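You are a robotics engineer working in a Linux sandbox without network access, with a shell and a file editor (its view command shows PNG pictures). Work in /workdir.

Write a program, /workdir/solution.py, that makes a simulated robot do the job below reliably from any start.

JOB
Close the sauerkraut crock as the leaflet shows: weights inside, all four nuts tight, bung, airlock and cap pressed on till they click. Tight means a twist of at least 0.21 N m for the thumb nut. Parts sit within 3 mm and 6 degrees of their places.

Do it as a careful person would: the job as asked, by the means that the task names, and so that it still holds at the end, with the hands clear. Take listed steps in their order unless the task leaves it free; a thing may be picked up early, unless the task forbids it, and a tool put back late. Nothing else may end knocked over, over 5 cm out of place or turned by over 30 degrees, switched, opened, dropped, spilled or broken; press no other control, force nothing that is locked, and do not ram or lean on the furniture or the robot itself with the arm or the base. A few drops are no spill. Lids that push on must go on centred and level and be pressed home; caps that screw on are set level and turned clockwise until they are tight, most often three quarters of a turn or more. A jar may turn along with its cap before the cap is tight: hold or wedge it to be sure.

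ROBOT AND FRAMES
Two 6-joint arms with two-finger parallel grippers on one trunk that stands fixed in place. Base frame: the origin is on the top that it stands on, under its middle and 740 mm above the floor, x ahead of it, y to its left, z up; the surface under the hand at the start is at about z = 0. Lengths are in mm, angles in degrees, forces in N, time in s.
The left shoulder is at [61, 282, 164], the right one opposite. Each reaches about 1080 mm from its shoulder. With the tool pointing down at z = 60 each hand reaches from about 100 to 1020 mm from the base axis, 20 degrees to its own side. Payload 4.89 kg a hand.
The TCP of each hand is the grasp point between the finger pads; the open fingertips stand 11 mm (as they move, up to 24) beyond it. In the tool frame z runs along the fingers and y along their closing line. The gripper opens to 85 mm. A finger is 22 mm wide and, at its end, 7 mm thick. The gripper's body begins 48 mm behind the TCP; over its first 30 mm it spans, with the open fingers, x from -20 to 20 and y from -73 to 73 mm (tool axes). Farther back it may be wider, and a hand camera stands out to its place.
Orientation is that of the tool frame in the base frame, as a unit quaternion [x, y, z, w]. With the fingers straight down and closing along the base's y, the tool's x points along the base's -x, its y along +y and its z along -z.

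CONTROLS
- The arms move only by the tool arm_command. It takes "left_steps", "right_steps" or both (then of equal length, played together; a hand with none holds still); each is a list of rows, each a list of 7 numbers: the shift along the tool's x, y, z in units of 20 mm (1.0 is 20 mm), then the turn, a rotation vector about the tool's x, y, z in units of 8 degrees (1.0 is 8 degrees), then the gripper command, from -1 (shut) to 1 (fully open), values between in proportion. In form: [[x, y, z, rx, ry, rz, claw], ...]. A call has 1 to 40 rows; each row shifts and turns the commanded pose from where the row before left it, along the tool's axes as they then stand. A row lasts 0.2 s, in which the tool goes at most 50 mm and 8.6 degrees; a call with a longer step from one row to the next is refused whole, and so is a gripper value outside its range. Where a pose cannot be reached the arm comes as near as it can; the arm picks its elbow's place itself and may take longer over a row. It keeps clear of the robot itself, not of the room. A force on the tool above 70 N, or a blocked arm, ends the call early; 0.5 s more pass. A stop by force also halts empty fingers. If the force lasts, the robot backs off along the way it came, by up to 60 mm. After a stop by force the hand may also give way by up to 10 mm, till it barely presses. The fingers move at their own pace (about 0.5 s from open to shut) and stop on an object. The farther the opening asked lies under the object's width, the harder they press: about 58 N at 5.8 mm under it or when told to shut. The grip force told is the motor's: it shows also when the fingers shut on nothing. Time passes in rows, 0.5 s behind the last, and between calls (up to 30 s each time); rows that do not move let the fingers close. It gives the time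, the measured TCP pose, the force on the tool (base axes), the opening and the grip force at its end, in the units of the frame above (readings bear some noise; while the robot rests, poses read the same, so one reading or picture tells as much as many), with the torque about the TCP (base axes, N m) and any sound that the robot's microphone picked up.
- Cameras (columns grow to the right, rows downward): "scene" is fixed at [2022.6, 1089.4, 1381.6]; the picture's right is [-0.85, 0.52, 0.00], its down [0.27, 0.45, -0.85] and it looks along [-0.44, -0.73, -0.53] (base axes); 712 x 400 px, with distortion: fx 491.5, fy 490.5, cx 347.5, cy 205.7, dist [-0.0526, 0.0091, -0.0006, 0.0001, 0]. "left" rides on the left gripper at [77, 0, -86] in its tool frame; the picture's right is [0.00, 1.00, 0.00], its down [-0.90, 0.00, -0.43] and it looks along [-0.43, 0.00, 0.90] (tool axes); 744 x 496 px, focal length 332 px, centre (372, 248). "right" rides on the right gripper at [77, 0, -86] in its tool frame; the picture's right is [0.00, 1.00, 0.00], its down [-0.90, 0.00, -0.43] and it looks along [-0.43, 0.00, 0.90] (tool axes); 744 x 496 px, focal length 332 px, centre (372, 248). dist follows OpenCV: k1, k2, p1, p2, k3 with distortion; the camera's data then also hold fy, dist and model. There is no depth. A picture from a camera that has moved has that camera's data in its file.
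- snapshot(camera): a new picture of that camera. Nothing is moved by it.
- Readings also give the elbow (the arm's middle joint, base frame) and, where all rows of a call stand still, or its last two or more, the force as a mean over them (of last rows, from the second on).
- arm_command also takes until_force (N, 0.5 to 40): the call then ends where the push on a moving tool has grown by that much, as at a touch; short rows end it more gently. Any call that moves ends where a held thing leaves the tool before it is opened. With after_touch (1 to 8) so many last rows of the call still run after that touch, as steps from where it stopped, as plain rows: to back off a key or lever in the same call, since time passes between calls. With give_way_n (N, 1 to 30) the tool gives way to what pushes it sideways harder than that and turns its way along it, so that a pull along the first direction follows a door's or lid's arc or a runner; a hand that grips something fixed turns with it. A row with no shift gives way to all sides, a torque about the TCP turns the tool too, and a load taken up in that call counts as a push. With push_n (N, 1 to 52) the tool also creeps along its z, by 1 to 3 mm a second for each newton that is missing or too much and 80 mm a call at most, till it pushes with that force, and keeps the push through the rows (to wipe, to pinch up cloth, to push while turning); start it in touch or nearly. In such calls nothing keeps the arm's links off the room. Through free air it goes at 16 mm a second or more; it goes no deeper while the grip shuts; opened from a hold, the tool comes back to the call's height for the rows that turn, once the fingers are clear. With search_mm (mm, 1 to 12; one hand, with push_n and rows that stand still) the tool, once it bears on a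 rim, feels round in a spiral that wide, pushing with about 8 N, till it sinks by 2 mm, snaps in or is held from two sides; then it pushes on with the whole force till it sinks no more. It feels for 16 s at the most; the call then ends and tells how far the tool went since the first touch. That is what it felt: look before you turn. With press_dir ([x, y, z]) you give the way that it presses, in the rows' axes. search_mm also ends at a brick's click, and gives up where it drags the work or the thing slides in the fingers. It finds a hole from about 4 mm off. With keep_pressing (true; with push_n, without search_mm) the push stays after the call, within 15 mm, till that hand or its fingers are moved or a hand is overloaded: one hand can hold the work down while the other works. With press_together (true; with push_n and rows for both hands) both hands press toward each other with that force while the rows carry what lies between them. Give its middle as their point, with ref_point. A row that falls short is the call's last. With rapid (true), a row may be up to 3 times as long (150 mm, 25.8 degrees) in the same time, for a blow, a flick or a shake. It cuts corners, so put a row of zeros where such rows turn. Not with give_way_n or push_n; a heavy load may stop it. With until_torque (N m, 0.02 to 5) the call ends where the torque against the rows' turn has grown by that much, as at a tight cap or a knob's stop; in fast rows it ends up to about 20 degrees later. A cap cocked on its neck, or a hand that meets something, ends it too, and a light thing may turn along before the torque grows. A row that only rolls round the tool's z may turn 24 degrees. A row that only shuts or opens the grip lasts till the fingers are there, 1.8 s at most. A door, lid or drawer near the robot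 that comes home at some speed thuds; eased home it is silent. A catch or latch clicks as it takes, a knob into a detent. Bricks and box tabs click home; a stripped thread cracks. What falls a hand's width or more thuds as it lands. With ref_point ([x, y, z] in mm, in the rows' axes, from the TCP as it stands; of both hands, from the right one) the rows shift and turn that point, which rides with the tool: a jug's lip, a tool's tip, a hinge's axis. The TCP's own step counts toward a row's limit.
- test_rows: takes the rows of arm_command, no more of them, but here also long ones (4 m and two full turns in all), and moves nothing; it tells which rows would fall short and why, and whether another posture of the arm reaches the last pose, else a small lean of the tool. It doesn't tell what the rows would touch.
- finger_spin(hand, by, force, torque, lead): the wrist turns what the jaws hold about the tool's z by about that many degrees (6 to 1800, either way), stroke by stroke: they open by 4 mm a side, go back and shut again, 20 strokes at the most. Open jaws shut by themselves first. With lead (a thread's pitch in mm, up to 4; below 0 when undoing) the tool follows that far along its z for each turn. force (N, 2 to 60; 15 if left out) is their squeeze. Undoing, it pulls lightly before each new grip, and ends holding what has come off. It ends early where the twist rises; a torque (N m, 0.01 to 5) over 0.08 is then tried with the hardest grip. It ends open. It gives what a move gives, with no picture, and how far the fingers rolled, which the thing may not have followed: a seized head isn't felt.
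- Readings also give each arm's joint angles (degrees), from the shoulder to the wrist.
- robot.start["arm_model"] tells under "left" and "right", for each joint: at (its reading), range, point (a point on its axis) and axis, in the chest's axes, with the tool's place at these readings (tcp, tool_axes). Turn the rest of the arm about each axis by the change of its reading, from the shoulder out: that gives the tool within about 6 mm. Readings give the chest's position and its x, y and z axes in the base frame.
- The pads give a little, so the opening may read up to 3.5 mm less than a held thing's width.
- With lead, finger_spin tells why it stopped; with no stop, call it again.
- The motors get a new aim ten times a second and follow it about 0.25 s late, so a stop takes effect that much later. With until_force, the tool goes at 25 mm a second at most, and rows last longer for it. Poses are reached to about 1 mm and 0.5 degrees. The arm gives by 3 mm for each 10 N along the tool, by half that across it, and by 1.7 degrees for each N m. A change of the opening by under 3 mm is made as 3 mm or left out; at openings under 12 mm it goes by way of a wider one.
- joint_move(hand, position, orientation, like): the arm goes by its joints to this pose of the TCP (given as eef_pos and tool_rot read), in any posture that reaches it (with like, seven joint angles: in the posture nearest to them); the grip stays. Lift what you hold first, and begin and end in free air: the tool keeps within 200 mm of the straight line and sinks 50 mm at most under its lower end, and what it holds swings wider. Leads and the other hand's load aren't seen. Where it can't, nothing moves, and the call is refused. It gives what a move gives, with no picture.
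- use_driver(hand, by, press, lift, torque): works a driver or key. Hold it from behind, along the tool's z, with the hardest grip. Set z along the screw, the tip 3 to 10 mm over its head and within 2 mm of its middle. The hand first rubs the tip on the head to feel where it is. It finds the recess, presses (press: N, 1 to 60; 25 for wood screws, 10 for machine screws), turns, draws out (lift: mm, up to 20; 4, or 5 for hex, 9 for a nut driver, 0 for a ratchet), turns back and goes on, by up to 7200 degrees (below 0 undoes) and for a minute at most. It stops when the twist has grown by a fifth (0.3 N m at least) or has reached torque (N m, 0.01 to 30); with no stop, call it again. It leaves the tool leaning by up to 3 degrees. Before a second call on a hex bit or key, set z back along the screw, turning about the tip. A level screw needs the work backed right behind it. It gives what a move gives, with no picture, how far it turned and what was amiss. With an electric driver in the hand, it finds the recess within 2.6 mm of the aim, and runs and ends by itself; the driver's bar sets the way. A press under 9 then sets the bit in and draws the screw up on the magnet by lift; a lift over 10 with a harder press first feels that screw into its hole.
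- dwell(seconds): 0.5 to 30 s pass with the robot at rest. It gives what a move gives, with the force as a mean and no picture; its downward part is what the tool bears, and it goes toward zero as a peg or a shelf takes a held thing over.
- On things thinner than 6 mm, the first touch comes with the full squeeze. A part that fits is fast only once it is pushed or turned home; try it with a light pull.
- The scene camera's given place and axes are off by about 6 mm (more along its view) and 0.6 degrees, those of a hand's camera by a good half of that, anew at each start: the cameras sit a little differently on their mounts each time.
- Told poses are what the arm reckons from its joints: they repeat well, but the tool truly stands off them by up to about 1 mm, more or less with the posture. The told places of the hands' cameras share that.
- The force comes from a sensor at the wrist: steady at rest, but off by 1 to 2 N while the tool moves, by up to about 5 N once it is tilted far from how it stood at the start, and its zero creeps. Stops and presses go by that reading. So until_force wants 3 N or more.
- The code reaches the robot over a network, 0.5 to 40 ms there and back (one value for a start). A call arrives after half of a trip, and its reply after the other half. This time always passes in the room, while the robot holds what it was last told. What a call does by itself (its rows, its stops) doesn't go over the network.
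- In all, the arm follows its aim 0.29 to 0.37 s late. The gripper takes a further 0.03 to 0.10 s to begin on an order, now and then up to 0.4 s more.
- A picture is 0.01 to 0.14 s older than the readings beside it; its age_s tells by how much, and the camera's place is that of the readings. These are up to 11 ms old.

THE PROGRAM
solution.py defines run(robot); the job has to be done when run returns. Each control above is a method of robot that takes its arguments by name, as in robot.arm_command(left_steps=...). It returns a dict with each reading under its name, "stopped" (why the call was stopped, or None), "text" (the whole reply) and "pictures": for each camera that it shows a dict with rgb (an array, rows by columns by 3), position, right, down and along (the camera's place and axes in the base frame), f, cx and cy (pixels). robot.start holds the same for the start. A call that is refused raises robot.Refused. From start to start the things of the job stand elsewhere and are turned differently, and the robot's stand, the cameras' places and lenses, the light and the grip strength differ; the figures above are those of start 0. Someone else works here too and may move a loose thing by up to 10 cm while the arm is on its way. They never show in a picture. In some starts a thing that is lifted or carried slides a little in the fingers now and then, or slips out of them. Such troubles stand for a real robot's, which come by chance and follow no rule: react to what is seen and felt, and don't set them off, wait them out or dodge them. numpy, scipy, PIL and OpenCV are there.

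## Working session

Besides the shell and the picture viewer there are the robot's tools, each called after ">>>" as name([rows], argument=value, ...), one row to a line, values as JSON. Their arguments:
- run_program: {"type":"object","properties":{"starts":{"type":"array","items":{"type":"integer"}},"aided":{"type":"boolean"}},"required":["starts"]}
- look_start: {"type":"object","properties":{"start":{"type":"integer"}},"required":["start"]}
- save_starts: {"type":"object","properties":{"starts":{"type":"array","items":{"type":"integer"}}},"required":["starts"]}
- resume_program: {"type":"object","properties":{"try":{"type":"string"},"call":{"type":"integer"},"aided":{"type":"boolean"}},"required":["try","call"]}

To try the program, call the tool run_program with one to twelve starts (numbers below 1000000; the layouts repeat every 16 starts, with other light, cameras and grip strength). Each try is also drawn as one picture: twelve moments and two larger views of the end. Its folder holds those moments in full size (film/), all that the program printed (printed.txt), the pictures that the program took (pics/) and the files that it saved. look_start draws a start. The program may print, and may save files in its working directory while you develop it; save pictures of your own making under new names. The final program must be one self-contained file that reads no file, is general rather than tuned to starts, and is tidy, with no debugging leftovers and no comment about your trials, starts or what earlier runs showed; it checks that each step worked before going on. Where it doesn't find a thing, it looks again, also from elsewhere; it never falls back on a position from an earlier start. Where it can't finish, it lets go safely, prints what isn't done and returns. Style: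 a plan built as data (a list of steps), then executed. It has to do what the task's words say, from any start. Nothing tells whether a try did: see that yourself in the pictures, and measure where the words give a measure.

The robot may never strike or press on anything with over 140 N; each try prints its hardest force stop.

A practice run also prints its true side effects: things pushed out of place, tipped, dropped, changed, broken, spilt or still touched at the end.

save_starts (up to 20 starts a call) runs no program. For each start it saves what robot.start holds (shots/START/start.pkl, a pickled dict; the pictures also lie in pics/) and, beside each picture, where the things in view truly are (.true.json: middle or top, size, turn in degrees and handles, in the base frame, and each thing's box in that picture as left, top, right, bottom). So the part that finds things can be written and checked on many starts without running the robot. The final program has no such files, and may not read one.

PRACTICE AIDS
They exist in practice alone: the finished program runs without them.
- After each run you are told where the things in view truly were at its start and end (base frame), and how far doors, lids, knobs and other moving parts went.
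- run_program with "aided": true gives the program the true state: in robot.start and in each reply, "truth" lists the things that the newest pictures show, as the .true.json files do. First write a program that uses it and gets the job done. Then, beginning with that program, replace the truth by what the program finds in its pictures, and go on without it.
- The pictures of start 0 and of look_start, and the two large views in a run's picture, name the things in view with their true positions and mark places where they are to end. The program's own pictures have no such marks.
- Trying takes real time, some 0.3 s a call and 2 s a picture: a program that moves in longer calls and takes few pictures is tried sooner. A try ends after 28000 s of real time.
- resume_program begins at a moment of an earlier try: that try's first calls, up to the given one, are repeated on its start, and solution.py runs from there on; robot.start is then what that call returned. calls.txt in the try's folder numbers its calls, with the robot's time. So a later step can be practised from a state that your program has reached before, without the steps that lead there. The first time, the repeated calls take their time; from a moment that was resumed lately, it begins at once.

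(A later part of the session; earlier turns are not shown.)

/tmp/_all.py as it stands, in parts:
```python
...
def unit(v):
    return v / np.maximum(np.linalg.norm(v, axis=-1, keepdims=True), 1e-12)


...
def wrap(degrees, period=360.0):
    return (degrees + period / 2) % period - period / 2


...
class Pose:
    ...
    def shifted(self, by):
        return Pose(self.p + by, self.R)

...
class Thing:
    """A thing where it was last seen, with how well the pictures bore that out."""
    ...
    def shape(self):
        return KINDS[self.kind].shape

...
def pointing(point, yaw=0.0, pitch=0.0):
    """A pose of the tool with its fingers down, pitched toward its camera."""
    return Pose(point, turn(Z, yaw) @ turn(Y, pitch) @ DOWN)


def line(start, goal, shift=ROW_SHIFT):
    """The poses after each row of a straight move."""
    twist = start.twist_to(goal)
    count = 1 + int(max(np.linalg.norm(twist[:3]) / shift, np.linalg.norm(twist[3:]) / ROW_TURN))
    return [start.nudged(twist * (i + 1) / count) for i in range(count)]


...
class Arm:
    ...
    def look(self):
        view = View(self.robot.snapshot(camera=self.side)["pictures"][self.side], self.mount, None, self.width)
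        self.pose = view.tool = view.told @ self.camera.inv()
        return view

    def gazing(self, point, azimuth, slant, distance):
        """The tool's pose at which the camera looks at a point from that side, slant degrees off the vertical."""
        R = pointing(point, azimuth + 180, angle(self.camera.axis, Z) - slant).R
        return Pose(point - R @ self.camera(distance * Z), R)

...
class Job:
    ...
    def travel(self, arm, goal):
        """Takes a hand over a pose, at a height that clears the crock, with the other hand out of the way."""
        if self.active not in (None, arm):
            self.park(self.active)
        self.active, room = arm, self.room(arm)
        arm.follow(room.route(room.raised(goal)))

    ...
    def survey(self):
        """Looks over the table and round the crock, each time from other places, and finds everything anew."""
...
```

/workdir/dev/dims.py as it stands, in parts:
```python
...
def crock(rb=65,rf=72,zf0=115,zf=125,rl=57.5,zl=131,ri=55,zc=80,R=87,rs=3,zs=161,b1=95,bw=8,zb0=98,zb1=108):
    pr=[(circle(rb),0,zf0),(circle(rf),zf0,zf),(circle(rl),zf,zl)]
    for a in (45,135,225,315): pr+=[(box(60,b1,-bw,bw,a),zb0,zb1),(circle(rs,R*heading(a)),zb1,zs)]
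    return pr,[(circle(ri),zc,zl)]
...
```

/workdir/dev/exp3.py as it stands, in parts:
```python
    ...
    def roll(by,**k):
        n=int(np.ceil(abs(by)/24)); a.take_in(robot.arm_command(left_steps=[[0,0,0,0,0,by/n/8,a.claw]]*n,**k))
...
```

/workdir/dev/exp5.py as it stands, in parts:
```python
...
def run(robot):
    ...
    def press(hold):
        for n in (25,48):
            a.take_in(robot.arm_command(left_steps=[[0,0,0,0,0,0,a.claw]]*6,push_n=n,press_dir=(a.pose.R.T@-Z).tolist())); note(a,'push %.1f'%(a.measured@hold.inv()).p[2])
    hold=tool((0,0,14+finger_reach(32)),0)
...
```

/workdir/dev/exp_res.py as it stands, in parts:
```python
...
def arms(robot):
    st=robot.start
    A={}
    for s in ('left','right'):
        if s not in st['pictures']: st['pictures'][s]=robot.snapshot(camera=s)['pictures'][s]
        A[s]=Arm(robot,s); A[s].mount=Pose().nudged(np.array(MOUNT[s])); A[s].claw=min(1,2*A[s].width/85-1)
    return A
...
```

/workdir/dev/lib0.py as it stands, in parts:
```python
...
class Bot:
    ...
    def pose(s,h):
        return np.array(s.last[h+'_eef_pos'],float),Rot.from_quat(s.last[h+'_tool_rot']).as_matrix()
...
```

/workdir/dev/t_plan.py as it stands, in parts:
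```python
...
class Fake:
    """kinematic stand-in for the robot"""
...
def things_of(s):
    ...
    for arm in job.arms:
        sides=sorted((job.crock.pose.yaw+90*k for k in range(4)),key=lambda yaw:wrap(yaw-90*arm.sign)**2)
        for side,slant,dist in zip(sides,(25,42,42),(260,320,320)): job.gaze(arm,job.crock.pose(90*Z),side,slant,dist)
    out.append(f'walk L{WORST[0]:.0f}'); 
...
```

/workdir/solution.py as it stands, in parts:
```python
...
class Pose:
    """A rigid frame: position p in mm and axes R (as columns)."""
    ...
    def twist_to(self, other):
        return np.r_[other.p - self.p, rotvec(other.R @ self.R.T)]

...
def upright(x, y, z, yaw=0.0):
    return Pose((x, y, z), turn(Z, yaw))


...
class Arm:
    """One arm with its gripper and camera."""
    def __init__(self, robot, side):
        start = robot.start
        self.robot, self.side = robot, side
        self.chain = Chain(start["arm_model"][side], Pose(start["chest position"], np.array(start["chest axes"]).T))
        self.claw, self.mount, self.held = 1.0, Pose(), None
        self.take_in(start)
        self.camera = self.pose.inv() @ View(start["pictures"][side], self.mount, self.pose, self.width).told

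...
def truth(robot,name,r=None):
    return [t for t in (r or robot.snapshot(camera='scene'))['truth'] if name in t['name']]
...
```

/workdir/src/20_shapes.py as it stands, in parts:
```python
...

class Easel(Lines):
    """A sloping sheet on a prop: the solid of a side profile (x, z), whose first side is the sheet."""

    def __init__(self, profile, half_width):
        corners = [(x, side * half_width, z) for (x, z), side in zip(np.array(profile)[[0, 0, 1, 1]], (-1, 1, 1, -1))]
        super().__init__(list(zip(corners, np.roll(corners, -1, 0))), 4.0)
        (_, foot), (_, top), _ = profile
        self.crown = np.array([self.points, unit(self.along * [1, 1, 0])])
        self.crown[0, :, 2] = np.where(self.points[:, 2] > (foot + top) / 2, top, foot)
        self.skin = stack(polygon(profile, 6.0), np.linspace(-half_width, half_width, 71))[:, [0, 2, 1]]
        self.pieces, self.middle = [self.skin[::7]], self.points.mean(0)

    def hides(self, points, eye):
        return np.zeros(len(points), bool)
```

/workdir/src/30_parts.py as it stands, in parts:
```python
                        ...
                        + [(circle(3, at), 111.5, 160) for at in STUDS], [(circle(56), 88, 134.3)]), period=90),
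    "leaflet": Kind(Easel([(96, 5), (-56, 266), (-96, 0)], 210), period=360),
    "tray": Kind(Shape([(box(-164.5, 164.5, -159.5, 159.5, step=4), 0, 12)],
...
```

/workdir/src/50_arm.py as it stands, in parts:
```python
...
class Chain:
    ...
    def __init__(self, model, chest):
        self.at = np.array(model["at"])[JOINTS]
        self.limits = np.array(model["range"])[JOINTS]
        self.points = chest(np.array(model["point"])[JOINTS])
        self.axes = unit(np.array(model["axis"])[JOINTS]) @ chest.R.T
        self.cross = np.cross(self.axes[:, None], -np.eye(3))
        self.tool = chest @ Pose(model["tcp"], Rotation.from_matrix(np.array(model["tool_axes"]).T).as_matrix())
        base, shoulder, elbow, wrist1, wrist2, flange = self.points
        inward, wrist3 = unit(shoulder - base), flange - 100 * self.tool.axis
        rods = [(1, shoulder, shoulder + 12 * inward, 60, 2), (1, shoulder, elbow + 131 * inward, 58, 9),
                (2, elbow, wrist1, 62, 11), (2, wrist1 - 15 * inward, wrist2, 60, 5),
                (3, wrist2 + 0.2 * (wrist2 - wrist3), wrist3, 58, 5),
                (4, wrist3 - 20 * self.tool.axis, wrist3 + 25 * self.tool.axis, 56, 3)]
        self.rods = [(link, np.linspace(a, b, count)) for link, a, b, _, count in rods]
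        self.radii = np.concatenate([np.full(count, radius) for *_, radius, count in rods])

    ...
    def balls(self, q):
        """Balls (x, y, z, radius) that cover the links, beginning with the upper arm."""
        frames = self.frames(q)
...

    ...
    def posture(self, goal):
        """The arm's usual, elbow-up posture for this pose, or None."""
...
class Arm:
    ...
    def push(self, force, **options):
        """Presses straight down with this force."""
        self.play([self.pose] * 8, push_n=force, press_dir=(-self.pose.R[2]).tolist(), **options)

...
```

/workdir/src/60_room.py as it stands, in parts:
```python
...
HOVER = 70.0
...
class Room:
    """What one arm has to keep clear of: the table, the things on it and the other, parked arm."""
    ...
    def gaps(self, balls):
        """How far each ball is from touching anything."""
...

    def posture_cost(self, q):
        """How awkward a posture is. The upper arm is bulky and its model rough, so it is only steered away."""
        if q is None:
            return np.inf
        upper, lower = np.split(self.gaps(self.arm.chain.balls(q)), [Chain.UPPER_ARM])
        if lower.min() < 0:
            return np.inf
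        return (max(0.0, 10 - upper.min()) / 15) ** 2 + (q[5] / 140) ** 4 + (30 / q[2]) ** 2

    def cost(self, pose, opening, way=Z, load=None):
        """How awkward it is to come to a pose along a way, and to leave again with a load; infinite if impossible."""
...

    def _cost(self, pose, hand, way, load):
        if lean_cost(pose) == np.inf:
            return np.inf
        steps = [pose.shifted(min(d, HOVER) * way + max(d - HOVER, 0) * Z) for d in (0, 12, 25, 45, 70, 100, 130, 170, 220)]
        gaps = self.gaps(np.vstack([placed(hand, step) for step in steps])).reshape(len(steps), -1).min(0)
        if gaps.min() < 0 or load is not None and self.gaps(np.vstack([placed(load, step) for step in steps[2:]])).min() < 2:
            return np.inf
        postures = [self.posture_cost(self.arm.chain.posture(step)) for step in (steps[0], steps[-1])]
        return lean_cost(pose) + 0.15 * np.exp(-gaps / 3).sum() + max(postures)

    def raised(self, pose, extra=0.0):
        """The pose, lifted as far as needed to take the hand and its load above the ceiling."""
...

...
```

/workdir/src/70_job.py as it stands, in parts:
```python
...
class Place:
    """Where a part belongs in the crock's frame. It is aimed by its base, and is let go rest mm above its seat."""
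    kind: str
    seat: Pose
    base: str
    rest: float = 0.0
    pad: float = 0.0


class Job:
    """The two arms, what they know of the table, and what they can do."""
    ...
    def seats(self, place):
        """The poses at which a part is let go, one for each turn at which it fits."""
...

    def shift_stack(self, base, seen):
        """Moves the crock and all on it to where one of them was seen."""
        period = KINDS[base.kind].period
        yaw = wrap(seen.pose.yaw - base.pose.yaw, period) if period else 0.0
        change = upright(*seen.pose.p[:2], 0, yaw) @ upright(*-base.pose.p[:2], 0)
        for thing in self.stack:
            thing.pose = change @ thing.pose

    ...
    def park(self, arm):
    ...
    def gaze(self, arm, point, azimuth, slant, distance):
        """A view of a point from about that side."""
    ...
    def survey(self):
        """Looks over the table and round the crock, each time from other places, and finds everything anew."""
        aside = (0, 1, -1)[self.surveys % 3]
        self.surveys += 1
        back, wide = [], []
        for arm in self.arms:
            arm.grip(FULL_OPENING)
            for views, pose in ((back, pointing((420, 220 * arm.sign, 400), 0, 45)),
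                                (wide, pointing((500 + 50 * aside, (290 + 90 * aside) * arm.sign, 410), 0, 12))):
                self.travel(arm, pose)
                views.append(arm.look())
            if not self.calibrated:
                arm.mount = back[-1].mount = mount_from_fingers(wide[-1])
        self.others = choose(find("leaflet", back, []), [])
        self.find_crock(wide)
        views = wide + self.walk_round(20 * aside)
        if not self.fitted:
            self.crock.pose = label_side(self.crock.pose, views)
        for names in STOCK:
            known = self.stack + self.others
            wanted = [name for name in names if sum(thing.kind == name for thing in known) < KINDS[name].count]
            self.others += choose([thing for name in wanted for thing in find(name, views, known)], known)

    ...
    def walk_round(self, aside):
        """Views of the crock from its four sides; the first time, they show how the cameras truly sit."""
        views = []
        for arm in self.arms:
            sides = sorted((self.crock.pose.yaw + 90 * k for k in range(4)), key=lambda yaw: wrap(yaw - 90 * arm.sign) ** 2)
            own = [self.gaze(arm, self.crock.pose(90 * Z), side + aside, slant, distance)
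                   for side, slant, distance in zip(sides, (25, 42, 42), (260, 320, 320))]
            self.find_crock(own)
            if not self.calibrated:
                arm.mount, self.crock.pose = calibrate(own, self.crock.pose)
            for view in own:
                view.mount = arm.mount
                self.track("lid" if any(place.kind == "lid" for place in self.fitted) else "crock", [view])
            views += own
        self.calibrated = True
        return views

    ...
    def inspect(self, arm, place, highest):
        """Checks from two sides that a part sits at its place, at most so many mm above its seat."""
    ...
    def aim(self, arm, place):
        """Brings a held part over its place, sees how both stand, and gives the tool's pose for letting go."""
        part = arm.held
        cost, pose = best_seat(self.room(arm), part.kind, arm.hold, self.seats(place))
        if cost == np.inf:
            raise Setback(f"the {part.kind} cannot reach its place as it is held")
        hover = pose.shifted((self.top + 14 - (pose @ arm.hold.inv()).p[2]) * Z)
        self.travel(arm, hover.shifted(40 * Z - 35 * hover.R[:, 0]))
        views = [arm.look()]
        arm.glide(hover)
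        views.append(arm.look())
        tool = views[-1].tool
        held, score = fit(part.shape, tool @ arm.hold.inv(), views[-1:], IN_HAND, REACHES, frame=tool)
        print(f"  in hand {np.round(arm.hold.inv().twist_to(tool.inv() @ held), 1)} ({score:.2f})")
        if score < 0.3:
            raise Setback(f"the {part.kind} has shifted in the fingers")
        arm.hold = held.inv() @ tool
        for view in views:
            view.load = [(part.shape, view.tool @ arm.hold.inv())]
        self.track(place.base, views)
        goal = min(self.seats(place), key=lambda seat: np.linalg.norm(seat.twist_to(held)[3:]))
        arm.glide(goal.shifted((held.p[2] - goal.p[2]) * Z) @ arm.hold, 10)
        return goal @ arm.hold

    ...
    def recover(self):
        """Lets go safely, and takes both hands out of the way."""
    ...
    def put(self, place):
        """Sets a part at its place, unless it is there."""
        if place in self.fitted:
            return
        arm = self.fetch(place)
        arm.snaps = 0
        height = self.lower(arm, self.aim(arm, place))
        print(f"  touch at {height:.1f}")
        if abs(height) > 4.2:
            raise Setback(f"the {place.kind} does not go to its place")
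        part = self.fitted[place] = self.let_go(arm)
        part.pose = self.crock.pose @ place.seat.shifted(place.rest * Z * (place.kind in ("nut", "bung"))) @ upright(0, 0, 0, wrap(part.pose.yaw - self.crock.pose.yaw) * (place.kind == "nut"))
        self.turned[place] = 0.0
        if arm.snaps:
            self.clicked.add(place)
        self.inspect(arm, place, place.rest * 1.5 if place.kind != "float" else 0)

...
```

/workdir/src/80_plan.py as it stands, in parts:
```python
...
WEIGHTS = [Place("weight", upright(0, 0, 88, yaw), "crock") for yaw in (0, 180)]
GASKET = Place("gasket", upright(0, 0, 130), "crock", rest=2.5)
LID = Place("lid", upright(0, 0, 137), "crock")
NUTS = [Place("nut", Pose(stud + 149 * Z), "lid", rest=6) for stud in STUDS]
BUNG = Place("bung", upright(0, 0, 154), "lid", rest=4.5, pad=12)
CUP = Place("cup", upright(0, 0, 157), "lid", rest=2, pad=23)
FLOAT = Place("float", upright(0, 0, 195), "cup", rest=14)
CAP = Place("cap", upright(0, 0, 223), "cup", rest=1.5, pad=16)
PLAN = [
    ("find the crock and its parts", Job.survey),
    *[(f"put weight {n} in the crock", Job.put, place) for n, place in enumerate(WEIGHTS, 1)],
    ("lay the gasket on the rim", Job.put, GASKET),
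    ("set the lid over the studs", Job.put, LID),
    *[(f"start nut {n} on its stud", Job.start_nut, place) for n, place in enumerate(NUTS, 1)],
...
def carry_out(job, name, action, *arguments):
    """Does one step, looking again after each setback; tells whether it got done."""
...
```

View /tmp/m1.png

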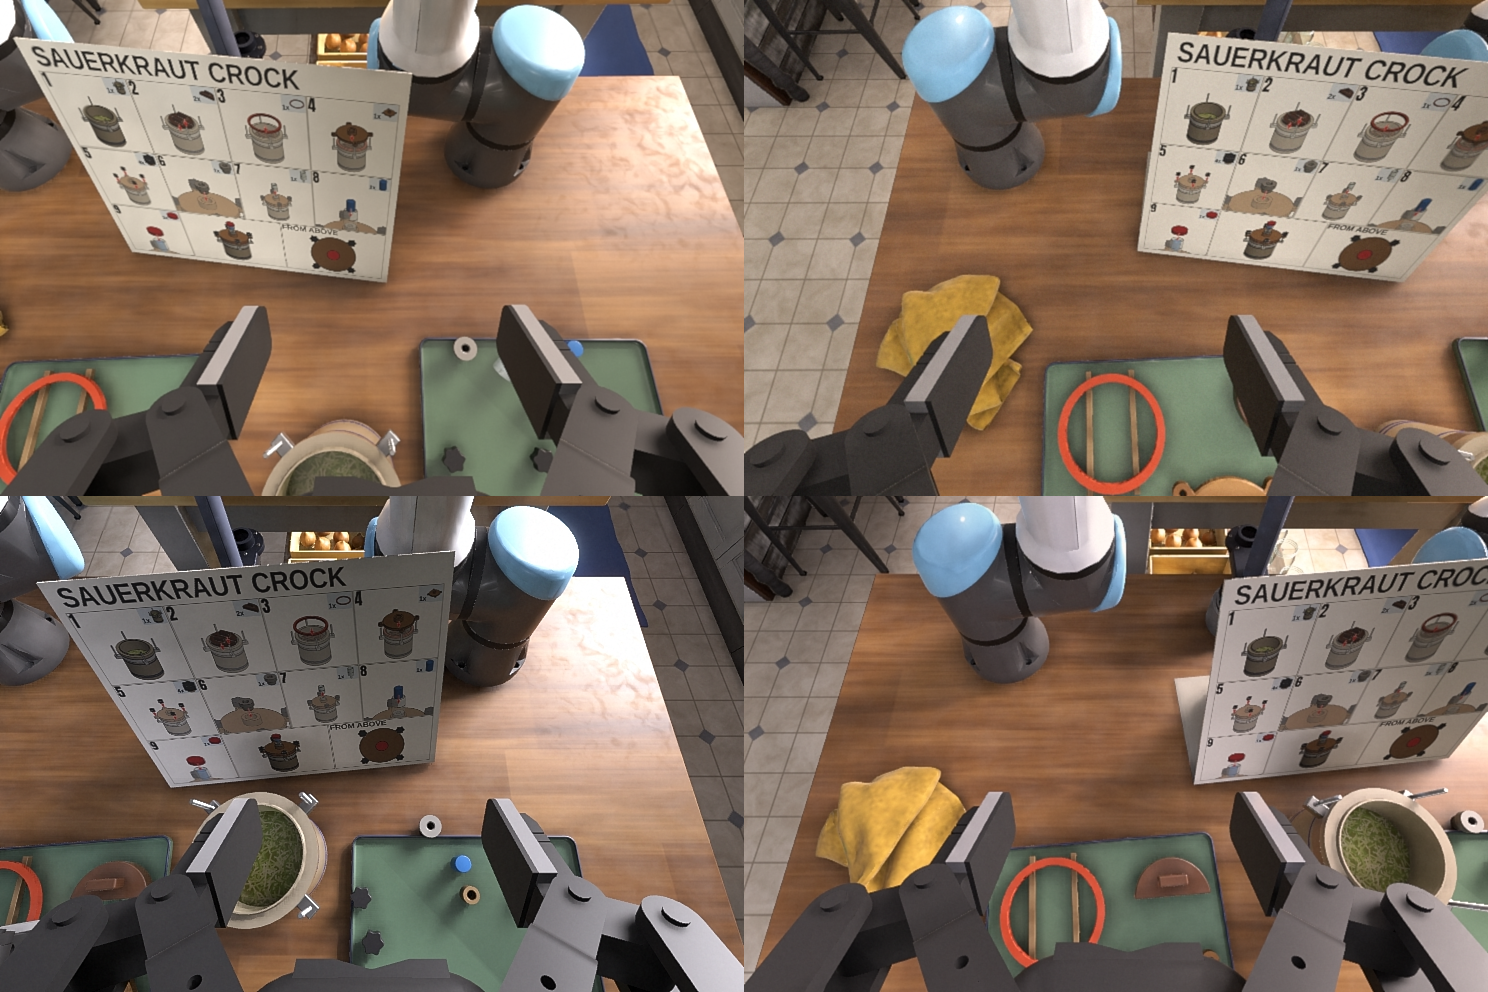

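```bash
cd /workdir; export OMP_NUM_THREADS=1
python3 - <<'E'
p='/workdir/src/20_shapes.py'; s=open(p).read()
a=s.index('class Easel')
s=s[:a]+'''class Board(Lines):
    """A sloping sheet, given by the (x, z) of its foot and of its top."""

    def __init__(self, foot, top, half_width):
        corners = [(x, side * half_width, z) for (x, z), side in zip((foot, foot, top, top), (-1, 1, 1, -1))]
        super().__init__(list(zip(corners, np.roll(corners, -1, 0))), 4.0)
        self.crown = np.array([self.points, unit(self.along * [1, 1, 0])])
        self.crown[0, :, 2] = np.where(self.points[:, 2] > (foot[1] + top[1]) / 2, top[1], foot[1])
        self.skin = np.linspace(np.linspace(*corners[:2], 70), np.linspace(*corners[:1:-1], 70), 50).reshape(-1, 3)
        self.pieces, self.middle = [np.array(corners, float)], self.points.mean(0)

    def hides(self, points, eye):
        return np.zeros(len(points), bool)


'''
open(p,'w').write(s)
p='/workdir/src/30_parts.py'; s=open(p).read()
s=s.replace("Easel([(96, 5), (-56, 266), (-96, 0)], 210)","Board((96, 5), (-56, 266), 210)")
open(p,'w').write(s)
p='/workdir/src/60_room.py'; s=open(p).read()
s=s.replace("(1, shoulder, elbow + 131 * inward, 58, 9)","(1, shoulder, elbow + 131 * inward, 52, 9)")
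open(p,'w').write(s)
E
sed -i 's/(1, shoulder, elbow + 131 \* inward, 58, 9)/(1, shoulder, elbow + 131 * inward, 54, 9)/' src/50_arm.py
cat > /tmp/t.py <<'E'
import os
exec(open('/workdir/dev/t_plan.py').read().split("WORST=[0]")[0])
for s in range(16):
    V,T=survey(s); L=[t for t in T if 'leaflet' in t['name']]
    job=Job(Fake(s)); TH=things_of(s)
    LEAF=Room(job.arms[0],job.arms[1],[t for t in TH if t.kind=='leaflet'],0); LEAF.other=np.array([[0,0,1e4,1.]])
    out=[]
    for v in V:
        a=job.arms[v.side=='right']; q=a.chain.posture(v.tool)
        if q is None: out.append('?'); continue
        g=LEAF.gaps(a.chain.balls(q))[:11]
        if g.min()<5: out.append(f'{v.side[0]}{v.tag[:3]} {g.min():.0f}@{g.argmin()}')
    a=job.arms[0]; g=LEAF.gaps(a.chain.balls(a.q))[:11]
    print(s,[(np.round(t['centre'][:2]).tolist(),t['yaw']) for t in L],f'start {g.min():.0f}',out,[a.pose.p for a in job.arms])
E
python3 /tmp/t.py
```

```text
0 [([201.0, 46.0], 96.0)] start 104 ['lnea 1@4'] [array([376.4, 289.1, 359.8]), array([556.5, -68.7, 311.3])]
1 [([200.0, -53.0], 102.0)] start 104 [] [array([550.2, 323.6, 377.6]), array([465.8, -92.2, 392.2])]
2 [([208.0, -69.0], 99.0)] start 104 [] [array([527.3, 321.8, 347.6]), array([467.8, -82. , 345.3])]
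3 [([206.0, -25.0], 79.0)] start 104 [] [array([507.8, 238. , 356.9]), array([ 580.3, -209.1,  324.3])]
4 [([194.0, -66.0], 101.0)] start 104 [] [array([529.8, 184.5, 290.5]), array([ 520. , -211. ,  291.1])]
5 [([182.0, 44.0], 90.0)] start 104 ['lnea -1@4'] [array([385.2, 277.5, 378.5]), array([ 550.6, -108.2,  286.8])]
6 [([184.0, 22.0], 87.0)] start 104 [] [array([514.7, 223.1, 319.4]), array([ 510.5, -232.3,  336.8])]
7 [([182.0, 40.0], 83.0)] start 104 [] [array([304.5, 364.3, 337.5]), array([473.3, -37.6, 369.9])]
8 [([194.0, 27.0], 85.0)] start 104 [] [array([515.5, 221. , 367. ]), array([ 530. , -184.9,  393.9])]
9 [([201.0, 101.0], 96.0), ([202.0, 101.0], 96.0)] start 104 ['lnea -5@4'] [array([389.5, 270.7, 390.5]), array([467.4, -86.8, 366.7])]
10 [([214.0, -18.0], 94.0)] start 104 [] [array([516. , 219.8, 328.3]), array([ 542.5, -145.3,  371.1])]
11 [([200.0, 97.0], 89.0)] start 104 [] [array([451.6, 332.9, 392.3]), array([553.2, -92.1, 307. ])]
12 [([171.0, 55.0], 88.0), ([172.0, 55.0], 87.0)] start 27 ['llea 5@4', 'lnea -7@4'] [array([476.2, 296.2, 323.3]), array([558.7, -49.5, 288.7])]
13 [([203.0, 7.0], 85.0)] start 104 [] [array([522.4, 324. , 377.1]), array([ 545. , -132.5,  298.7])]
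14 [([188.0, 14.0], 81.0)] start 104 [] [array([518.1, 312.3, 391.4]), array([ 461.4, -113.1,  391.1])]
15 [([204.0, 45.0], 87.0)] start 104 [] [array([533.4, 173.8, 358.3]), array([ 518.5, -214.8,  337.2])]
```

```bash
cd /workdir; export OMP_NUM_THREADS=1
sed -i 's|(max(0.0, 10 - upper.min()) / 15) \*\* 2|(max(0.0, 8 - upper.min()) / 7) ** 2|' src/60_room.py
cat > /tmp/t.py <<'E'
import os
exec(open('/workdir/dev/t_plan.py').read().split("for s in map(int")[0])
for s in range(16):
    job=Job(Fake(s)); TH=things_of(s); t0=time.time()
    LEAF=Room(job.arms[0],job.arms[1],[t for t in TH if t.kind=='leaflet'],0); LEAF.other=np.array([[0,0,1e4,1.]])
    for a in job.arms:
        for p in (pointing((420,220*a.sign,400),0,45),pointing((500,290*a.sign,410),0,12)): job.travel(a,p)
    job.crock=[t for t in TH if t.kind=='crock'][0]; job.others=[t for t in TH if t.kind=='leaflet']
    print(s,job.crock.pose.p,end=' ')
    for arm in job.arms:
        room=job.room(arm)
        print(arm.side,[ [round(min(99,room.cost(room.raised(arm.gazing(job.crock.pose(90*Z),az,sl,d)),85))) for az in range(-180,180,30)] for sl,d in ((42,320),)],end=' ')
    print()
E
python3 /tmp/t.py
```

```text
0 [521.1  48.1  -0. ] left [[2, 99, 99, 99, 99, 99, 99, 99, 2, 2, 2, 2]] right [[2, 2, 2, 2, 2, 99, 99, 99, 99, 99, 99, 2]] 
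1 [601.8  63.7  -0. ] left [[99, 99, 99, 99, 99, 99, 99, 99, 3, 2, 2, 2]] right [[2, 2, 2, 2, 99, 99, 99, 99, 99, 99, 99, 3]] 
2 [510.9  15.5  -0. ] left [[99, 99, 99, 99, 99, 99, 99, 99, 2, 2, 2, 2]] right [[2, 2, 2, 2, 2, 99, 99, 99, 99, 99, 99, 2]] 
3 [532.3 -10.2  -0. ] left [[2, 2, 99, 99, 99, 99, 99, 99, 2, 2, 2, 2]] right [[2, 2, 2, 2, 2, 99, 99, 99, 99, 99, 99, 2]] 
4 [511.6 -37.3  -0. ] left [[2, 99, 99, 99, 99, 99, 99, 99, 2, 2, 2, 2]] right [[2, 2, 2, 2, 2, 99, 99, 99, 99, 99, 2, 2]] 
5 [438.3  87.6   0. ] left [[2, 2, 99, 99, 99, 99, 8, 3, 2, 2, 2, 2]] right [[2, 2, 2, 2, 2, 99, 99, 99, 99, 99, 99, 99]] 
6 [520.3   0.2   0. ] left [[2, 2, 99, 99, 99, 99, 99, 99, 2, 2, 2, 2]] right [[2, 2, 2, 2, 2, 99, 99, 99, 99, 99, 99, 2]] 
7 [564.5 175.    0. ] left [[2, 99, 99, 99, 99, 99, 99, 99, 3, 2, 2, 2]] right [[99, 2, 2, 2, 99, 99, 99, 99, 99, 99, 99, 99]] 
8 [524.4 -43.4  -0. ] left [[2, 99, 99, 99, 99, 99, 99, 99, 2, 2, 2, 2]] right [[2, 2, 2, 2, 2, 99, 99, 99, 99, 99, 2, 2]] 
9 [421.9  87.4   0. ] left [[2, 2, 99, 99, 99, 99, 4, 3, 2, 2, 2, 2]] right [[2, 2, 2, 2, 2, 3, 99, 99, 99, 99, 99, 99]] 
10 [446.4 -52.1  -0. ] left [[2, 99, 99, 99, 99, 99, 99, 3, 2, 2, 2, 2]] right [[2, 2, 2, 2, 2, 3, 99, 99, 99, 99, 2, 2]] 
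11 [560.3 119.1  -0. ] left [[2, 2, 99, 99, 99, 99, 99, 99, 4, 2, 2, 2]] right [[2, 2, 2, 2, 99, 99, 99, 99, 99, 99, 99, 99]] 
12 [567.1  60.   -0. ] left [[99, 99, 99, 99, 99, 99, 99, 99, 13, 2, 2, 2]] right [[2, 2, 2, 2, 99, 99, 99, 99, 99, 99, 99, 2]] 
13 [496.   33.7  -0. ] left [[2, 99, 99, 99, 99, 99, 99, 4, 2, 2, 2, 2]] right [[2, 2, 2, 2, 2, 99, 99, 99, 99, 99, 99, 2]] 
14 [515.3 -34.7   0. ] left [[99, 99, 99, 99, 99, 99, 99, 99, 2, 2, 2, 2]] right [[2, 2, 2, 2, 2, 99, 99, 99, 99, 99, 2, 2]] 
15 [471.3 -36.3   0. ] left [[2, 99, 99, 99, 99, 99, 99, 99, 2, 2, 2, 2]] right [[2, 2, 2, 2, 2, 3, 99, 99, 99, 99, 2, 2]] 
```

```bash
cd /workdir; export OMP_NUM_THREADS=1
python3 - <<'E'
p='/workdir/src/60_room.py'; s=open(p).read()
s=s.replace("""        steps = [pose.shifted(min(d, HOVER) * way + max(d - HOVER, 0) * Z) for d in (0, 12, 25, 45, 70, 100, 130, 170, 220)]
""","""        steps = [pose.shifted(share * HOVER * way) for share in (0, 0.17, 0.35, 0.65, 1)]
        steps += line(steps[-1], self.raised(steps[-1], 30))
""")
open(p,'w').write(s)
p='/workdir/src/70_job.py'; s=open(p).read()
s=s.replace("""                views.append(arm.look())
            if not self.calibrated:
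                arm.mount = back""","""                views.append(arm.look())
            self.park(arm)
            if not self.calibrated:
                arm.mount = back""")
open(p,'w').write(s)
for p in ('/workdir/dev/t_plan.py','/tmp/t.py'):
    s=open(p).read()
    s=s.replace("0,12)): job.travel(a,p)\n","0,12)): job.travel(a,p)\n        job.park(a)\n")
    open(p,'w').write(s)
E
python3 /tmp/t.py
```

```text
0 [521.1  48.1  -0. ] left [[2, 2, 2, 3, 5, 99, 21, 4, 2, 2, 2, 1]] right [[2, 1, 2, 2, 2, 3, 99, 99, 99, 99, 99, 2]] 
1 [601.8  63.7  -0. ] left [[2, 2, 2, 3, 99, 99, 99, 3, 2, 2, 2, 1]] right [[2, 2, 2, 2, 2, 99, 99, 99, 99, 99, 3, 2]] 
2 [510.9  15.5  -0. ] left [[2, 2, 2, 3, 99, 99, 4, 3, 2, 2, 1, 1]] right [[2, 1, 1, 2, 2, 3, 4, 99, 99, 3, 99, 2]] 
3 [532.3 -10.2  -0. ] left [[2, 2, 2, 3, 99, 99, 99, 3, 2, 2, 2, 1]] right [[2, 1, 2, 2, 2, 3, 24, 99, 99, 3, 2, 2]] 
4 [511.6 -37.3  -0. ] left [[2, 2, 99, 4, 99, 99, 99, 3, 2, 2, 1, 1]] right [[1, 1, 1, 2, 2, 3, 4, 99, 4, 3, 2, 2]] 
5 [438.3  87.6   0. ] left [[1, 2, 2, 2, 3, 99, 3, 3, 2, 2, 1, 1]] right [[2, 1, 1, 2, 2, 2, 3, 99, 99, 99, 99, 2]] 
6 [520.3   0.2   0. ] left [[2, 2, 2, 3, 99, 99, 11, 3, 2, 2, 2, 1]] right [[2, 1, 2, 2, 2, 3, 4, 99, 99, 3, 2, 2]] 
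7 [564.5 175.    0. ] left [[1, 2, 2, 2, 3, 99, 99, 4, 2, 2, 2, 1]] right [[99, 2, 2, 2, 2, 99, 99, 99, 99, 99, 99, 99]] 
8 [524.4 -43.4  -0. ] left [[2, 2, 99, 99, 99, 99, 99, 3, 2, 2, 1, 1]] right [[2, 1, 2, 2, 2, 3, 4, 99, 4, 3, 2, 2]] 
9 [421.9  87.4   0. ] left [[1, 2, 2, 2, 3, 99, 3, 3, 2, 2, 1, 1]] right [[2, 1, 1, 2, 2, 2, 3, 99, 99, 99, 99, 2]] 
10 [446.4 -52.1  -0. ] left [[2, 2, 99, 99, 99, 99, 3, 2, 2, 2, 1, 1]] right [[2, 1, 1, 2, 2, 3, 3, 99, 3, 3, 2, 2]] 
11 [560.3 119.1  -0. ] left [[1, 2, 2, 2, 3, 99, 99, 6, 2, 2, 2, 1]] right [[2, 2, 2, 2, 2, 99, 99, 99, 99, 99, 99, 99]] 
12 [567.1  60.   -0. ] left [[1, 2, 2, 3, 99, 99, 99, 18, 6, 2, 1, 1]] right [[2, 1, 2, 2, 2, 3, 99, 99, 99, 99, 99, 2]] 
13 [496.   33.7  -0. ] left [[1, 2, 2, 3, 4, 99, 4, 3, 2, 2, 1, 1]] right [[2, 1, 1, 2, 2, 2, 4, 99, 99, 3, 99, 2]] 
14 [515.3 -34.7   0. ] left [[2, 2, 99, 99, 99, 99, 99, 3, 2, 2, 1, 1]] right [[1, 1, 1, 2, 2, 3, 4, 99, 4, 3, 2, 2]] 
15 [471.3 -36.3   0. ] left [[2, 2, 99, 99, 99, 99, 3, 2, 2, 2, 1, 1]] right [[1, 1, 1, 2, 2, 2, 3, 99, 4, 3, 2, 2]] 
```

```bash
cd /workdir; export OMP_NUM_THREADS=1
cat dev/exp_res.py; head -20 dev/exp5.py; cat runs/014_start0/printed.txt | head -20; tail -3 runs/014_start0/calls.txt; cat shots/0/pics/*scene.true.json | head -c 1200
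```

```text
MOUNT={'left':[2.51,-3.22,9.01,0.32,0.09,0.25],'right':[0.33,-0.13,-2.59,-0.14,0.36,-0.11]}
def arms(robot):
    st=robot.start
    A={}
    for s in ('left','right'):
        if s not in st['pictures']: st['pictures'][s]=robot.snapshot(camera=s)['pictures'][s]
        A[s]=Arm(robot,s); A[s].mount=Pose().nudged(np.array(MOUNT[s])); A[s].claw=min(1,2*A[s].width/85-1)
    return A
def tr(robot,*names):
    for t in robot.snapshot(camera='scene')['truth']:
        if any(n in t['name'] for n in names): print('   ',t['name'],t['centre'],t['yaw'],t.get('tilt'),t.get('foot_top_z'))
import time
def run(robot):
    A=arms(robot); a=A['left']; T0=time.time()
    crock=upright(521.5,50,0,89)
    a.glide(a.pose.shifted(60*Z)); a.grip(85)
    def pick(kind,guess,hold,opening,spread=FLAT,back=60,squeeze=0):
        g=guess@hold
        travel(a,g@Pose((0,0,-back)),280)
        part,sc=fit(SHAPES[kind],guess,[look(a,kind+' pre')],spread,(10,8,6,4,3,2,2)); print(kind,part.p,part.axis,sc)
        assert sc>0.3
        g=part@hold
        a.grip(opening); a.glide(g@Pose((0,0,-20))); assert a.glide(g,10,until_force=6); note(a,'down')
        a.grip(squeeze); note(a,'shut'); assert a.width>10; a.glide(a.pose.shifted(40*Z),15)
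    def above(kind,hold,z,spin=0):
        travel(a,upright(*crock.p[:2],z,spin)@hold,330)
        v=look(a,kind+' hover')
        held,sc=fit(SHAPES[kind],v.tool@hold.inv(),[v],np.array([3,1,3,1,5,1.]),(6,4,3,2,2),frame=v.tool); print('in hand',hold.inv().twist_to(v.tool.inv()@held),sc)
        lid,sc=fit(SHAPES['lid'],crock@upright(0,0,137),[v],FLAT,(6,4,3,2,2),[(SHAPES[kind],held)]); print('lid',lid.p,lid.yaw,sc)
        return held.inv()@v.tool,lid
    def press(hold):
bung [445.01 201.95   4.  ] [ 0. -0.  1.] 0.807193766719319
down: t=245.5 p=[445.5 202.1  41.3] w=44.4 gf=0.1 F=[0.2 0.  0. ] T=[0.01, 0.03, 0.0]
shut: t=246.7 p=[445.4 202.1  41.7] w=29.5 gf=8.1 F=[-0.1 -0.4  0.3] T=[0.06, -0.01, 0.0]
in hand [-1.12 -0.08  1.83  0.    0.18  0.01] 0.519577174433168
lid [520.97  49.68 137.  ] 89.16677120669765 0.5517924354926351
touch: t=254.9 p=[520.3  50.  201.1] w=31.9 gf=18.0 F=[-0.2 -0.1 -0.3] T=[0.03, -0.02, -0.01] stopped in row 5 (left hand): the force on the tool changed by as much as was asked; the commanded pose now lies on the row's line, as far along as the tool got
foot [521.35  49.77 161.85]
push 150.9: t=257.3 p=[520.6  50.1 190.1] w=31.9 gf=17.6 F=[-1.9  0.4 24.8] T=[0.08, 0.1, -0.01]
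push 150.8: t=259.1 p=[520.7  50.1 190. ] w=31.9 gf=17.6 F=[-6.6  3.1 47.1] T=[0.18, 0.28, -0.01]
    crock lid [521.0, 50.0, 152.0] 89.0 0 [137.0, 167.0]
    rubber bung [521.0, 50.0, 167.0] 4.0 0 [155.0, 178.0]
    crock lid [521.0, 50.0, 152.0] 89.0 0 [137.0, 167.0]
    rubber bung [521.0, 50.0, 167.0] 4.0 0 [155.0, 178.0]
cup [497.39 326.28  21.  ] [ 0.91  0.41 -0.  ] 0.5787989000122049
cup [497.75 326.43  21.  ] [ 0.91  0.42 -0.  ] 0.5677431478053773
down: t=273.8 p=[553.2 351.9  29.5] w=49.9 gf=0.1 F=[-0.2  1.1 -0.5] T=[-0.05, -0.01, 0.11]
shut: t=275.4 p=[553.3 352.   29.6] w=33.1 gf=57.3 F=[-0.1  0.9 -0.5] T=[-0.04, 0.01, 0.08]
in hand [ 0.32  0.1   0.08 -0.02  1.72  0.05] 0.8085126557860611
lid [519.89  49.55 137.  ] 89.22714245839894 0.4520837351158627
touch: t=286.8 p=[525.7  58.5 221.1] w=33.1 gf=57.8 F=[-0.2  1.6  1.2] T=[-0.16, -0.04, 0.09] stopped in row 7 (left hand): the force on the tool changed by as much as was asked; the commanded pose now lies on the row's line, as far along as the tool got
194 342.0 s arm_command
195 342.0 s snapshot
196 342.1 s snapshot
{"time_s": 0.0, "things": [{"name": "kraut crock", "centre": [522.0, 48.0, 81.0], "size": [144.0, 144.0, 161.0], "yaw": 89.0, "tilt": 0, "foot_top_z": [0.0, 161.0], "box": [497, 231, 543, 281]}, {"name": "stoneware weight", "centre": [460.0, -96.0, 22.0], "size": [106.0, 51.0, 36.0], "yaw": 26.0, "tilt": 0, "foot_top_z": [4.0, 40.0], "box": [492, 240, 505, 254]}, {"name": "stoneware weight", "centre": [639.0, -316.0, 22.0], "size": [106.0, 51.0, 36.0], "yaw": 90.0, "tilt": 0, "foot_top_z": [4.0, 40.0], "box": [430, 230, 448, 244]}, {"name": "crock gasket", "centre": [482.0, -297.0, 16.0], "size": [142.0, 142.0, 7.0], "yaw": 90.0, "tilt": 0, "foot_top_z": [12.0, 19.0], "box": [453, 219, 483, 237]},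 {"name": "crock lid", "centre": [618.0, -151.0, 19.0], "size": [148.0, 148.0, 30.0], "yaw": 90.0, "tilt": 0, "foot_top_z": [4.0, 34.0], "box": [447, 240, 490, 267]}, {"name": "airlock float", "centre": [446.0, 423.0, 20.0], "size": [22.0, 22.0, 31.0], "yaw": -143.0, "tilt": 0, "foot_top_z": [4.0, 35.0], "box": [597, 309, 605, 319]}, {"name": "thumb nut", "centre": [654.0, 282.0, 14.0], "size": [30.0, 30.0, 20.0], "yaw": -9.0, "tilt": 0, "foot_top_z": [4.0, 24.0], "box": [533, 309, 541, 31
```

```bash
cd /workdir; export OMP_NUM_THREADS=1
python3 - <<'E'
p='/workdir/src/70_job.py'; s=open(p).read()
s=s.replace("""            sides = sorted((self.crock.pose.yaw + 90 * k for k in range(4)), key=lambda yaw: wrap(yaw - 90 * arm.sign) ** 2)
            own = [self.gaze(arm, self.crock.pose(90 * Z), side + aside, slant, distance)
                   for side, slant, distance in zip(sides, (25, 42, 42), (260, 320, 320))]
""","""            own = [self.gaze(arm, self.crock.pose(90 * Z), arm.sign * side + aside, slant, distance)
                   for side, slant, distance in ((170, 42, 320), (110, 30, 270), (45, 42, 320))]
""")
s=s.replace("Views of the crock from its four sides","Views of the crock from all round")
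s=s.replace("""        part.pose = self.crock.pose @ place.seat.shifted(place.rest * Z * (place.kind in ("nut", "bung"))) @ upright(0, 0, 0, wrap(part.pose.yaw - self.crock.pose.yaw) * (place.kind == "nut"))
""","""        part.pose = self.nearest_seat(place, part.pose).shifted(-place.drop * Z)
""")
s=s.replace("""        goal = min(self.seats(place), key=lambda seat: np.linalg.norm(seat.twist_to(held)[3:]))
""","""        goal = self.nearest_seat(place, held)
""")
s=s.replace("""    def shift_stack(self""","""    def nearest_seat(self, place, pose):
        return min(self.seats(place), key=lambda seat: np.linalg.norm(seat.twist_to(pose)[3:]))

    def shift_stack(self""")
s=s.replace("""    rest: float = 0.0
    pad""","""    rest: float = 0.0
    drop: float = 0.0
    pad""")
s=s.replace('''It is aimed by its base, and is let go rest mm above its seat."""''','''It is aimed by its base.

    It is let go rest mm above its seat, and then sinks by drop mm. Fingers that press it home are pad mm apart.
    """''')
s=s.replace('''self.inspect(arm, place, place.rest * 1.5 if place.kind != "float" else 0)''','''self.inspect(arm, place, 1.5 * (place.rest - place.drop))''')
open(p,'w').write(s)
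p='/workdir/src/80_plan.py'; s=open(p).read()
s=s.replace('"crock", rest=2.5)','"crock", rest=2.5, drop=2.5)').replace('"cup", rest=14)','"cup", rest=14, drop=14)')
open(p,'w').write(s)
p='/workdir/dev/t_plan.py'; s=open(p).read()
s=s.replace("""        sides=sorted((job.crock.pose.yaw+90*k for k in range(4)),key=lambda yaw:wrap(yaw-90*arm.sign)**2)
        for side,slant,dist in zip(sides,(25,42,42),(260,320,320)): job.gaze(arm,job.crock.pose(90*Z),side,slant,dist)""","""        for side,slant,dist in ((170, 42, 320), (110, 30, 270), (45, 42, 320)): job.gaze(arm,job.crock.pose(90*Z),arm.sign*side,slant,dist)""")
open(p,'w').write(s)
E
cat > dev/tail.py <<'E'


# ---- dev tail
import pickle, time, traceback, os
np.set_printoptions(suppress=True,precision=1,linewidth=200)
PLACES=[*WEIGHTS,GASKET,LID,*NUTS,BUNG,CUP,FLOAT,CAP]
class Spy:
    def __init__(s,robot,n=0):
        s.r,s.start,s.Refused,s.n,s.f,s.truth,s.t=robot,robot.start,robot.Refused,n,open('trace.txt','w'),{},0
        s.views=[]; s.note(robot.start)
    def note(s,r):
        for t in r.get('truth') or []:
            L=s.truth.setdefault(t['name'],[]); key=(tuple(t['centre']),t.get('tilt'))
            if not any(np.abs(np.array(c)-t['centre']).max()<1.5 and abs((ti or 0)-(t.get('tilt') or 0))<2 for c,ti in L):
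                L.append(key); s.f.write(f"      T {t['name']} {t['centre']} yaw {t['yaw']} tilt {t.get('tilt')} z {t.get('foot_top_z')}\n")
    def __getattr__(s,name):
        def call(**kw):
            r=getattr(s.r,name)(**kw); s.n+=1; s.t=r.get('time',s.t)
            side='left' if 'left_steps' in kw or 'left' in (kw.get('hand'),kw.get('camera')) else 'right'
            opts={k:(len(v) if k.endswith('steps') else v) for k,v in kw.items() if k not in('hand','press_dir')}
            extra=[l for l in r['text'].split('\n') if l.strip() and not l.startswith(('left','right','chest','time','truth'))]
            if name=='snapshot': s.f.write(f"{s.n} snap {side}\n")
            else: s.f.write(f"{s.n} t={s.t} {name[:6]} {opts} p={r[side+'_eef_pos']} w={r[side+'_width']} g={r[side+'_gripper_force']} F={r[side+'_ft_force']} {' | '.join(extra)[:170]}\n")
            s.note(r); s.f.flush()
            return r
        return call
def pk(p): return (p.p,p.R)
def dump(job):
    return dict(arms=[dict(mount=pk(a.mount),camera=pk(a.camera),parked=a.parked,opening=a.opening) for a in job.arms],
        start={k:job.arms[0].robot.start0[k] for k in ('arm_model','chest position','chest axes')},
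        active=job.arms.index(job.active) if job.active else None,surveys=job.surveys,calibrated=job.calibrated,
        crock=job.crock and pk(job.crock.pose),others=[(t.kind,pk(t.pose),t.score) for t in job.others],
        fitted=[(PLACES.index(p),pk(t.pose)) for p,t in job.fitted.items()],clicked=[PLACES.index(p) for p in job.clicked],
        turned={PLACES.index(p):v for p,v in job.turned.items()})
def restore(spy,d):
    st=dict(spy.start); st.update(d['start']); st['pictures']={s:spy.snapshot(camera=s)['pictures'][s] for s in ('left','right')}
    spy.start=spy.start0=st; job=Job(spy)
    for a,e in zip(job.arms,d['arms']): a.mount,a.camera,a.parked,a.opening=Pose(*e['mount']),Pose(*e['camera']),e['parked'],e['opening']
    job.active=None if d['active'] is None else job.arms[d['active']]; job.surveys,job.calibrated=d['surveys'],d['calibrated']
    job.crock=Thing('crock',Pose(*d['crock'])); job.others=[Thing(k,Pose(*p),sc) for k,p,sc in d['others']]
    job.fitted={PLACES[i]:Thing(PLACES[i].kind,Pose(*p)) for i,p in d['fitted']}; job.clicked={PLACES[i] for i in d['clicked']}
    job.turned={PLACES[i]:v for i,v in d['turned'].items()}
    return job
_look=Arm.look
def look(arm):
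    v=_look(arm); arm.robot.views.append((arm.robot.n,arm.side,pk(v.told),pk(v.mount),pk(v.tool),v.width,arm.held and (arm.held.kind,pk(arm.hold)))); return v
Arm.look=look
_print=print
def run(robot):
    global print
    first=0; T0=time.time()
    if RESUME:
        S=pickle.load(open(RESUME[0],'rb')); first=RESUME[1]; n,d=S[first]
        spy=Spy(robot,n); job=restore(spy,d)
    else:
        spy=Spy(robot); spy.start0=spy.start; job=Job(spy)
    def print(*a):
        _print(*a); spy.f.write('>> '+' '.join(map(str,a))+'\n')
    S={}; ok=True
    try:
        for i,step in list(enumerate(PLAN))[first:STOP]:
            S[i]=(spy.n,dump(job)); pickle.dump(S,open('state.pkl','wb'))
            spy.f.write(f'==== step {i} at call {spy.n}\n')
            ok=carry_out(job,*step)
            if i==0:
                spy.f.write(str([Pose().twist_to(a.mount) for a in job.arms])+'\n')
                for t in job.stack+job.others: spy.f.write(f'   S {t.kind} {t.pose(t.shape.bounds.mean(0)) if t.kind!="leaflet" else t.pose.p} yaw {t.pose.yaw:.0f} tilt {t.pose.tilt:.0f} {t.score:.2f}\n')
            if not ok: break
        S[i+1]=(spy.n,dump(job)); pickle.dump(S,open('state.pkl','wb'))
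        job.recover()
    except Exception:
        print(traceback.format_exc()); ok=False
    pickle.dump(spy.views,open('views.pkl','wb'))
    print('OK' if ok else 'FAILED',f'sim {spy.t:.0f} real {time.time()-T0:.0f} calls {spy.n}')
E
cat > dev/build.py <<'E'
"""build.py [final] | [stop=N] [resume=runs/xxx:step]"""
import sys,glob,pickle
code=''.join(open(f).read() for f in sorted(glob.glob('/workdir/src/*.py')))
A=dict(a.split('=') if '=' in a else (a,1) for a in sys.argv[1:])
if 'final' not in A:
    res=None
    if 'resume' in A:
        d,st=A['resume'].split(':'); res=(f'/workdir/runs/{d}/state.pkl',int(st)); print('resume at call',pickle.load(open(res[0],'rb'))[int(st)][0])
    code+=f"\nRESUME={res!r}\nSTOP={A.get('stop')}\n"+open('/workdir/dev/tail.py').read()
    if 'extra' in A: code+=open(A['extra']).read()
compile(code,'solution.py','exec'); open('/workdir/solution.py','w').write(code); print(len(code.split('\n')),'lines')
E
(python3 dev/t_plan.py 0 1 2 3 4 5 6 7 > /tmp/a.txt 2>&1 &  python3 dev/t_plan.py 8 9 10 11 12 13 14 15 > /tmp/b.txt 2>&1; wait); cat /tmp/a.txt /tmp/b.txt
```

```text
0 walk L0|wei r1|wei l1|gas r1|lid r0|nut r3 t15/15|nut l13 t30/30 L-13|nut l3 t15/15|nut r3 t15/15|bun l0|cup l14 t45/45 L-16|flo l7 t15/15 L-6|cap l9 t15/15 L-12 31s
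1 walk L-12|wei r0|wei r1|gas r1|lid r0|nut l0|nut l0|nut l0|nut l0|bun l0|cup l0|flo l1|cap l1 34s
2 walk L0|wei l2|wei r1|gas r1|lid r0|nut l0|nut l0|nut l0|nut l0|bun l0|cup l12 t33/60|flo l1|cap l1 32s
3 walk L0|wei r1|wei r1|gas r1|lid r0|nut l0|nut l0|nut l0|nut r3 t15/15|bun l0|cup NONE|flo l1|cap l1 30s
4 walk L0|wei r5 t15/15 L-1|wei r1|gas r1|lid r0|nut l0|nut l0|nut r3 t15/15|nut l0|bun l0|cup l11 t45/45|flo l1|cap l1 30s
5 walk L0|wei r1|wei l0|gas r1|lid r0|nut l3 t15/15|nut r3 t15/15|nut l1|nut l2 L-2|bun l14 t41/60 L-32|cup l12 t47/45 L-22|flo l7 t30/30 L-19|cap l9 t15/15 L-16 27s
6 walk L-16|wei r0|wei r1|gas r1|lid r0|nut l0|nut l1|nut l0|nut r3 t15/15|bun l0|cup NONE|flo l1|cap l1 29s
7 walk L0|wei r2|wei r1|gas r1|lid r1|nut l0|nut l2 L-2|nut l4 L-6|nut l7 t15/15 L-6|bun l0|cup l11 t30/60|flo l4 L-4|cap l4 L-6 33s
8 walk L0|wei r1|wei r0|gas r1|lid r0|nut r1|nut l0|nut l2|nut l0|bun l0|cup l11 t45/45|flo l1|cap l1 29s
9 walk L0|wei r1|wei l0|gas r1|lid r0|nut r1|nut l19 t45/45 L-12|nut l3 t15/15|nut r4 t28/15|bun l0|cup l49 t60/30 L-49|flo l3 t15/15|cap r21 t45/45 L-14 27s
10 walk L-14|wei r0|wei r0|gas r1|lid r0|nut l0|nut l0|nut l0|nut l3 t15/15|bun l0|cup l11 t45/45|flo l1|cap l1 30s
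11 walk L0|wei r1|wei l0|gas r1|lid r0|nut r4 t15/15|nut l7 t30/30|nut l12 t30/30 L-9|nut l0|bun l0|cup l52 t33/60 L-37|flo l10 t30/30 L-5|cap l31 t30/30 L-27 35s
12 walk L-27|wei r1|wei r1|gas r1|lid r0|nut r11 t30/30 L-7|nut l2 L-1|nut l0|nut l1 L-8|bun l1|cup NONE|flo l3 t15/15|cap l16 t30/30 L-27 29s
13 walk L-27|wei r1|wei r0|gas r1|lid r0|nut r1|nut l0|nut l0|nut l0|bun r8 t38/30|cup l11 t30/60|flo l1|cap l1 28s
14 walk L0|wei r1|wei r1|gas r1|lid r0|nut l0|nut l1|nut l1|nut l0|bun l0|cup l11 t45/45|flo l1|cap l1 29s
15 walk L0|wei r1|wei r1|gas r1|lid r0|nut l2 L-1|nut r0|nut l0|nut l0|bun l0|cup l11 t30/60|flo l1|cap l3 L-1 28s
```

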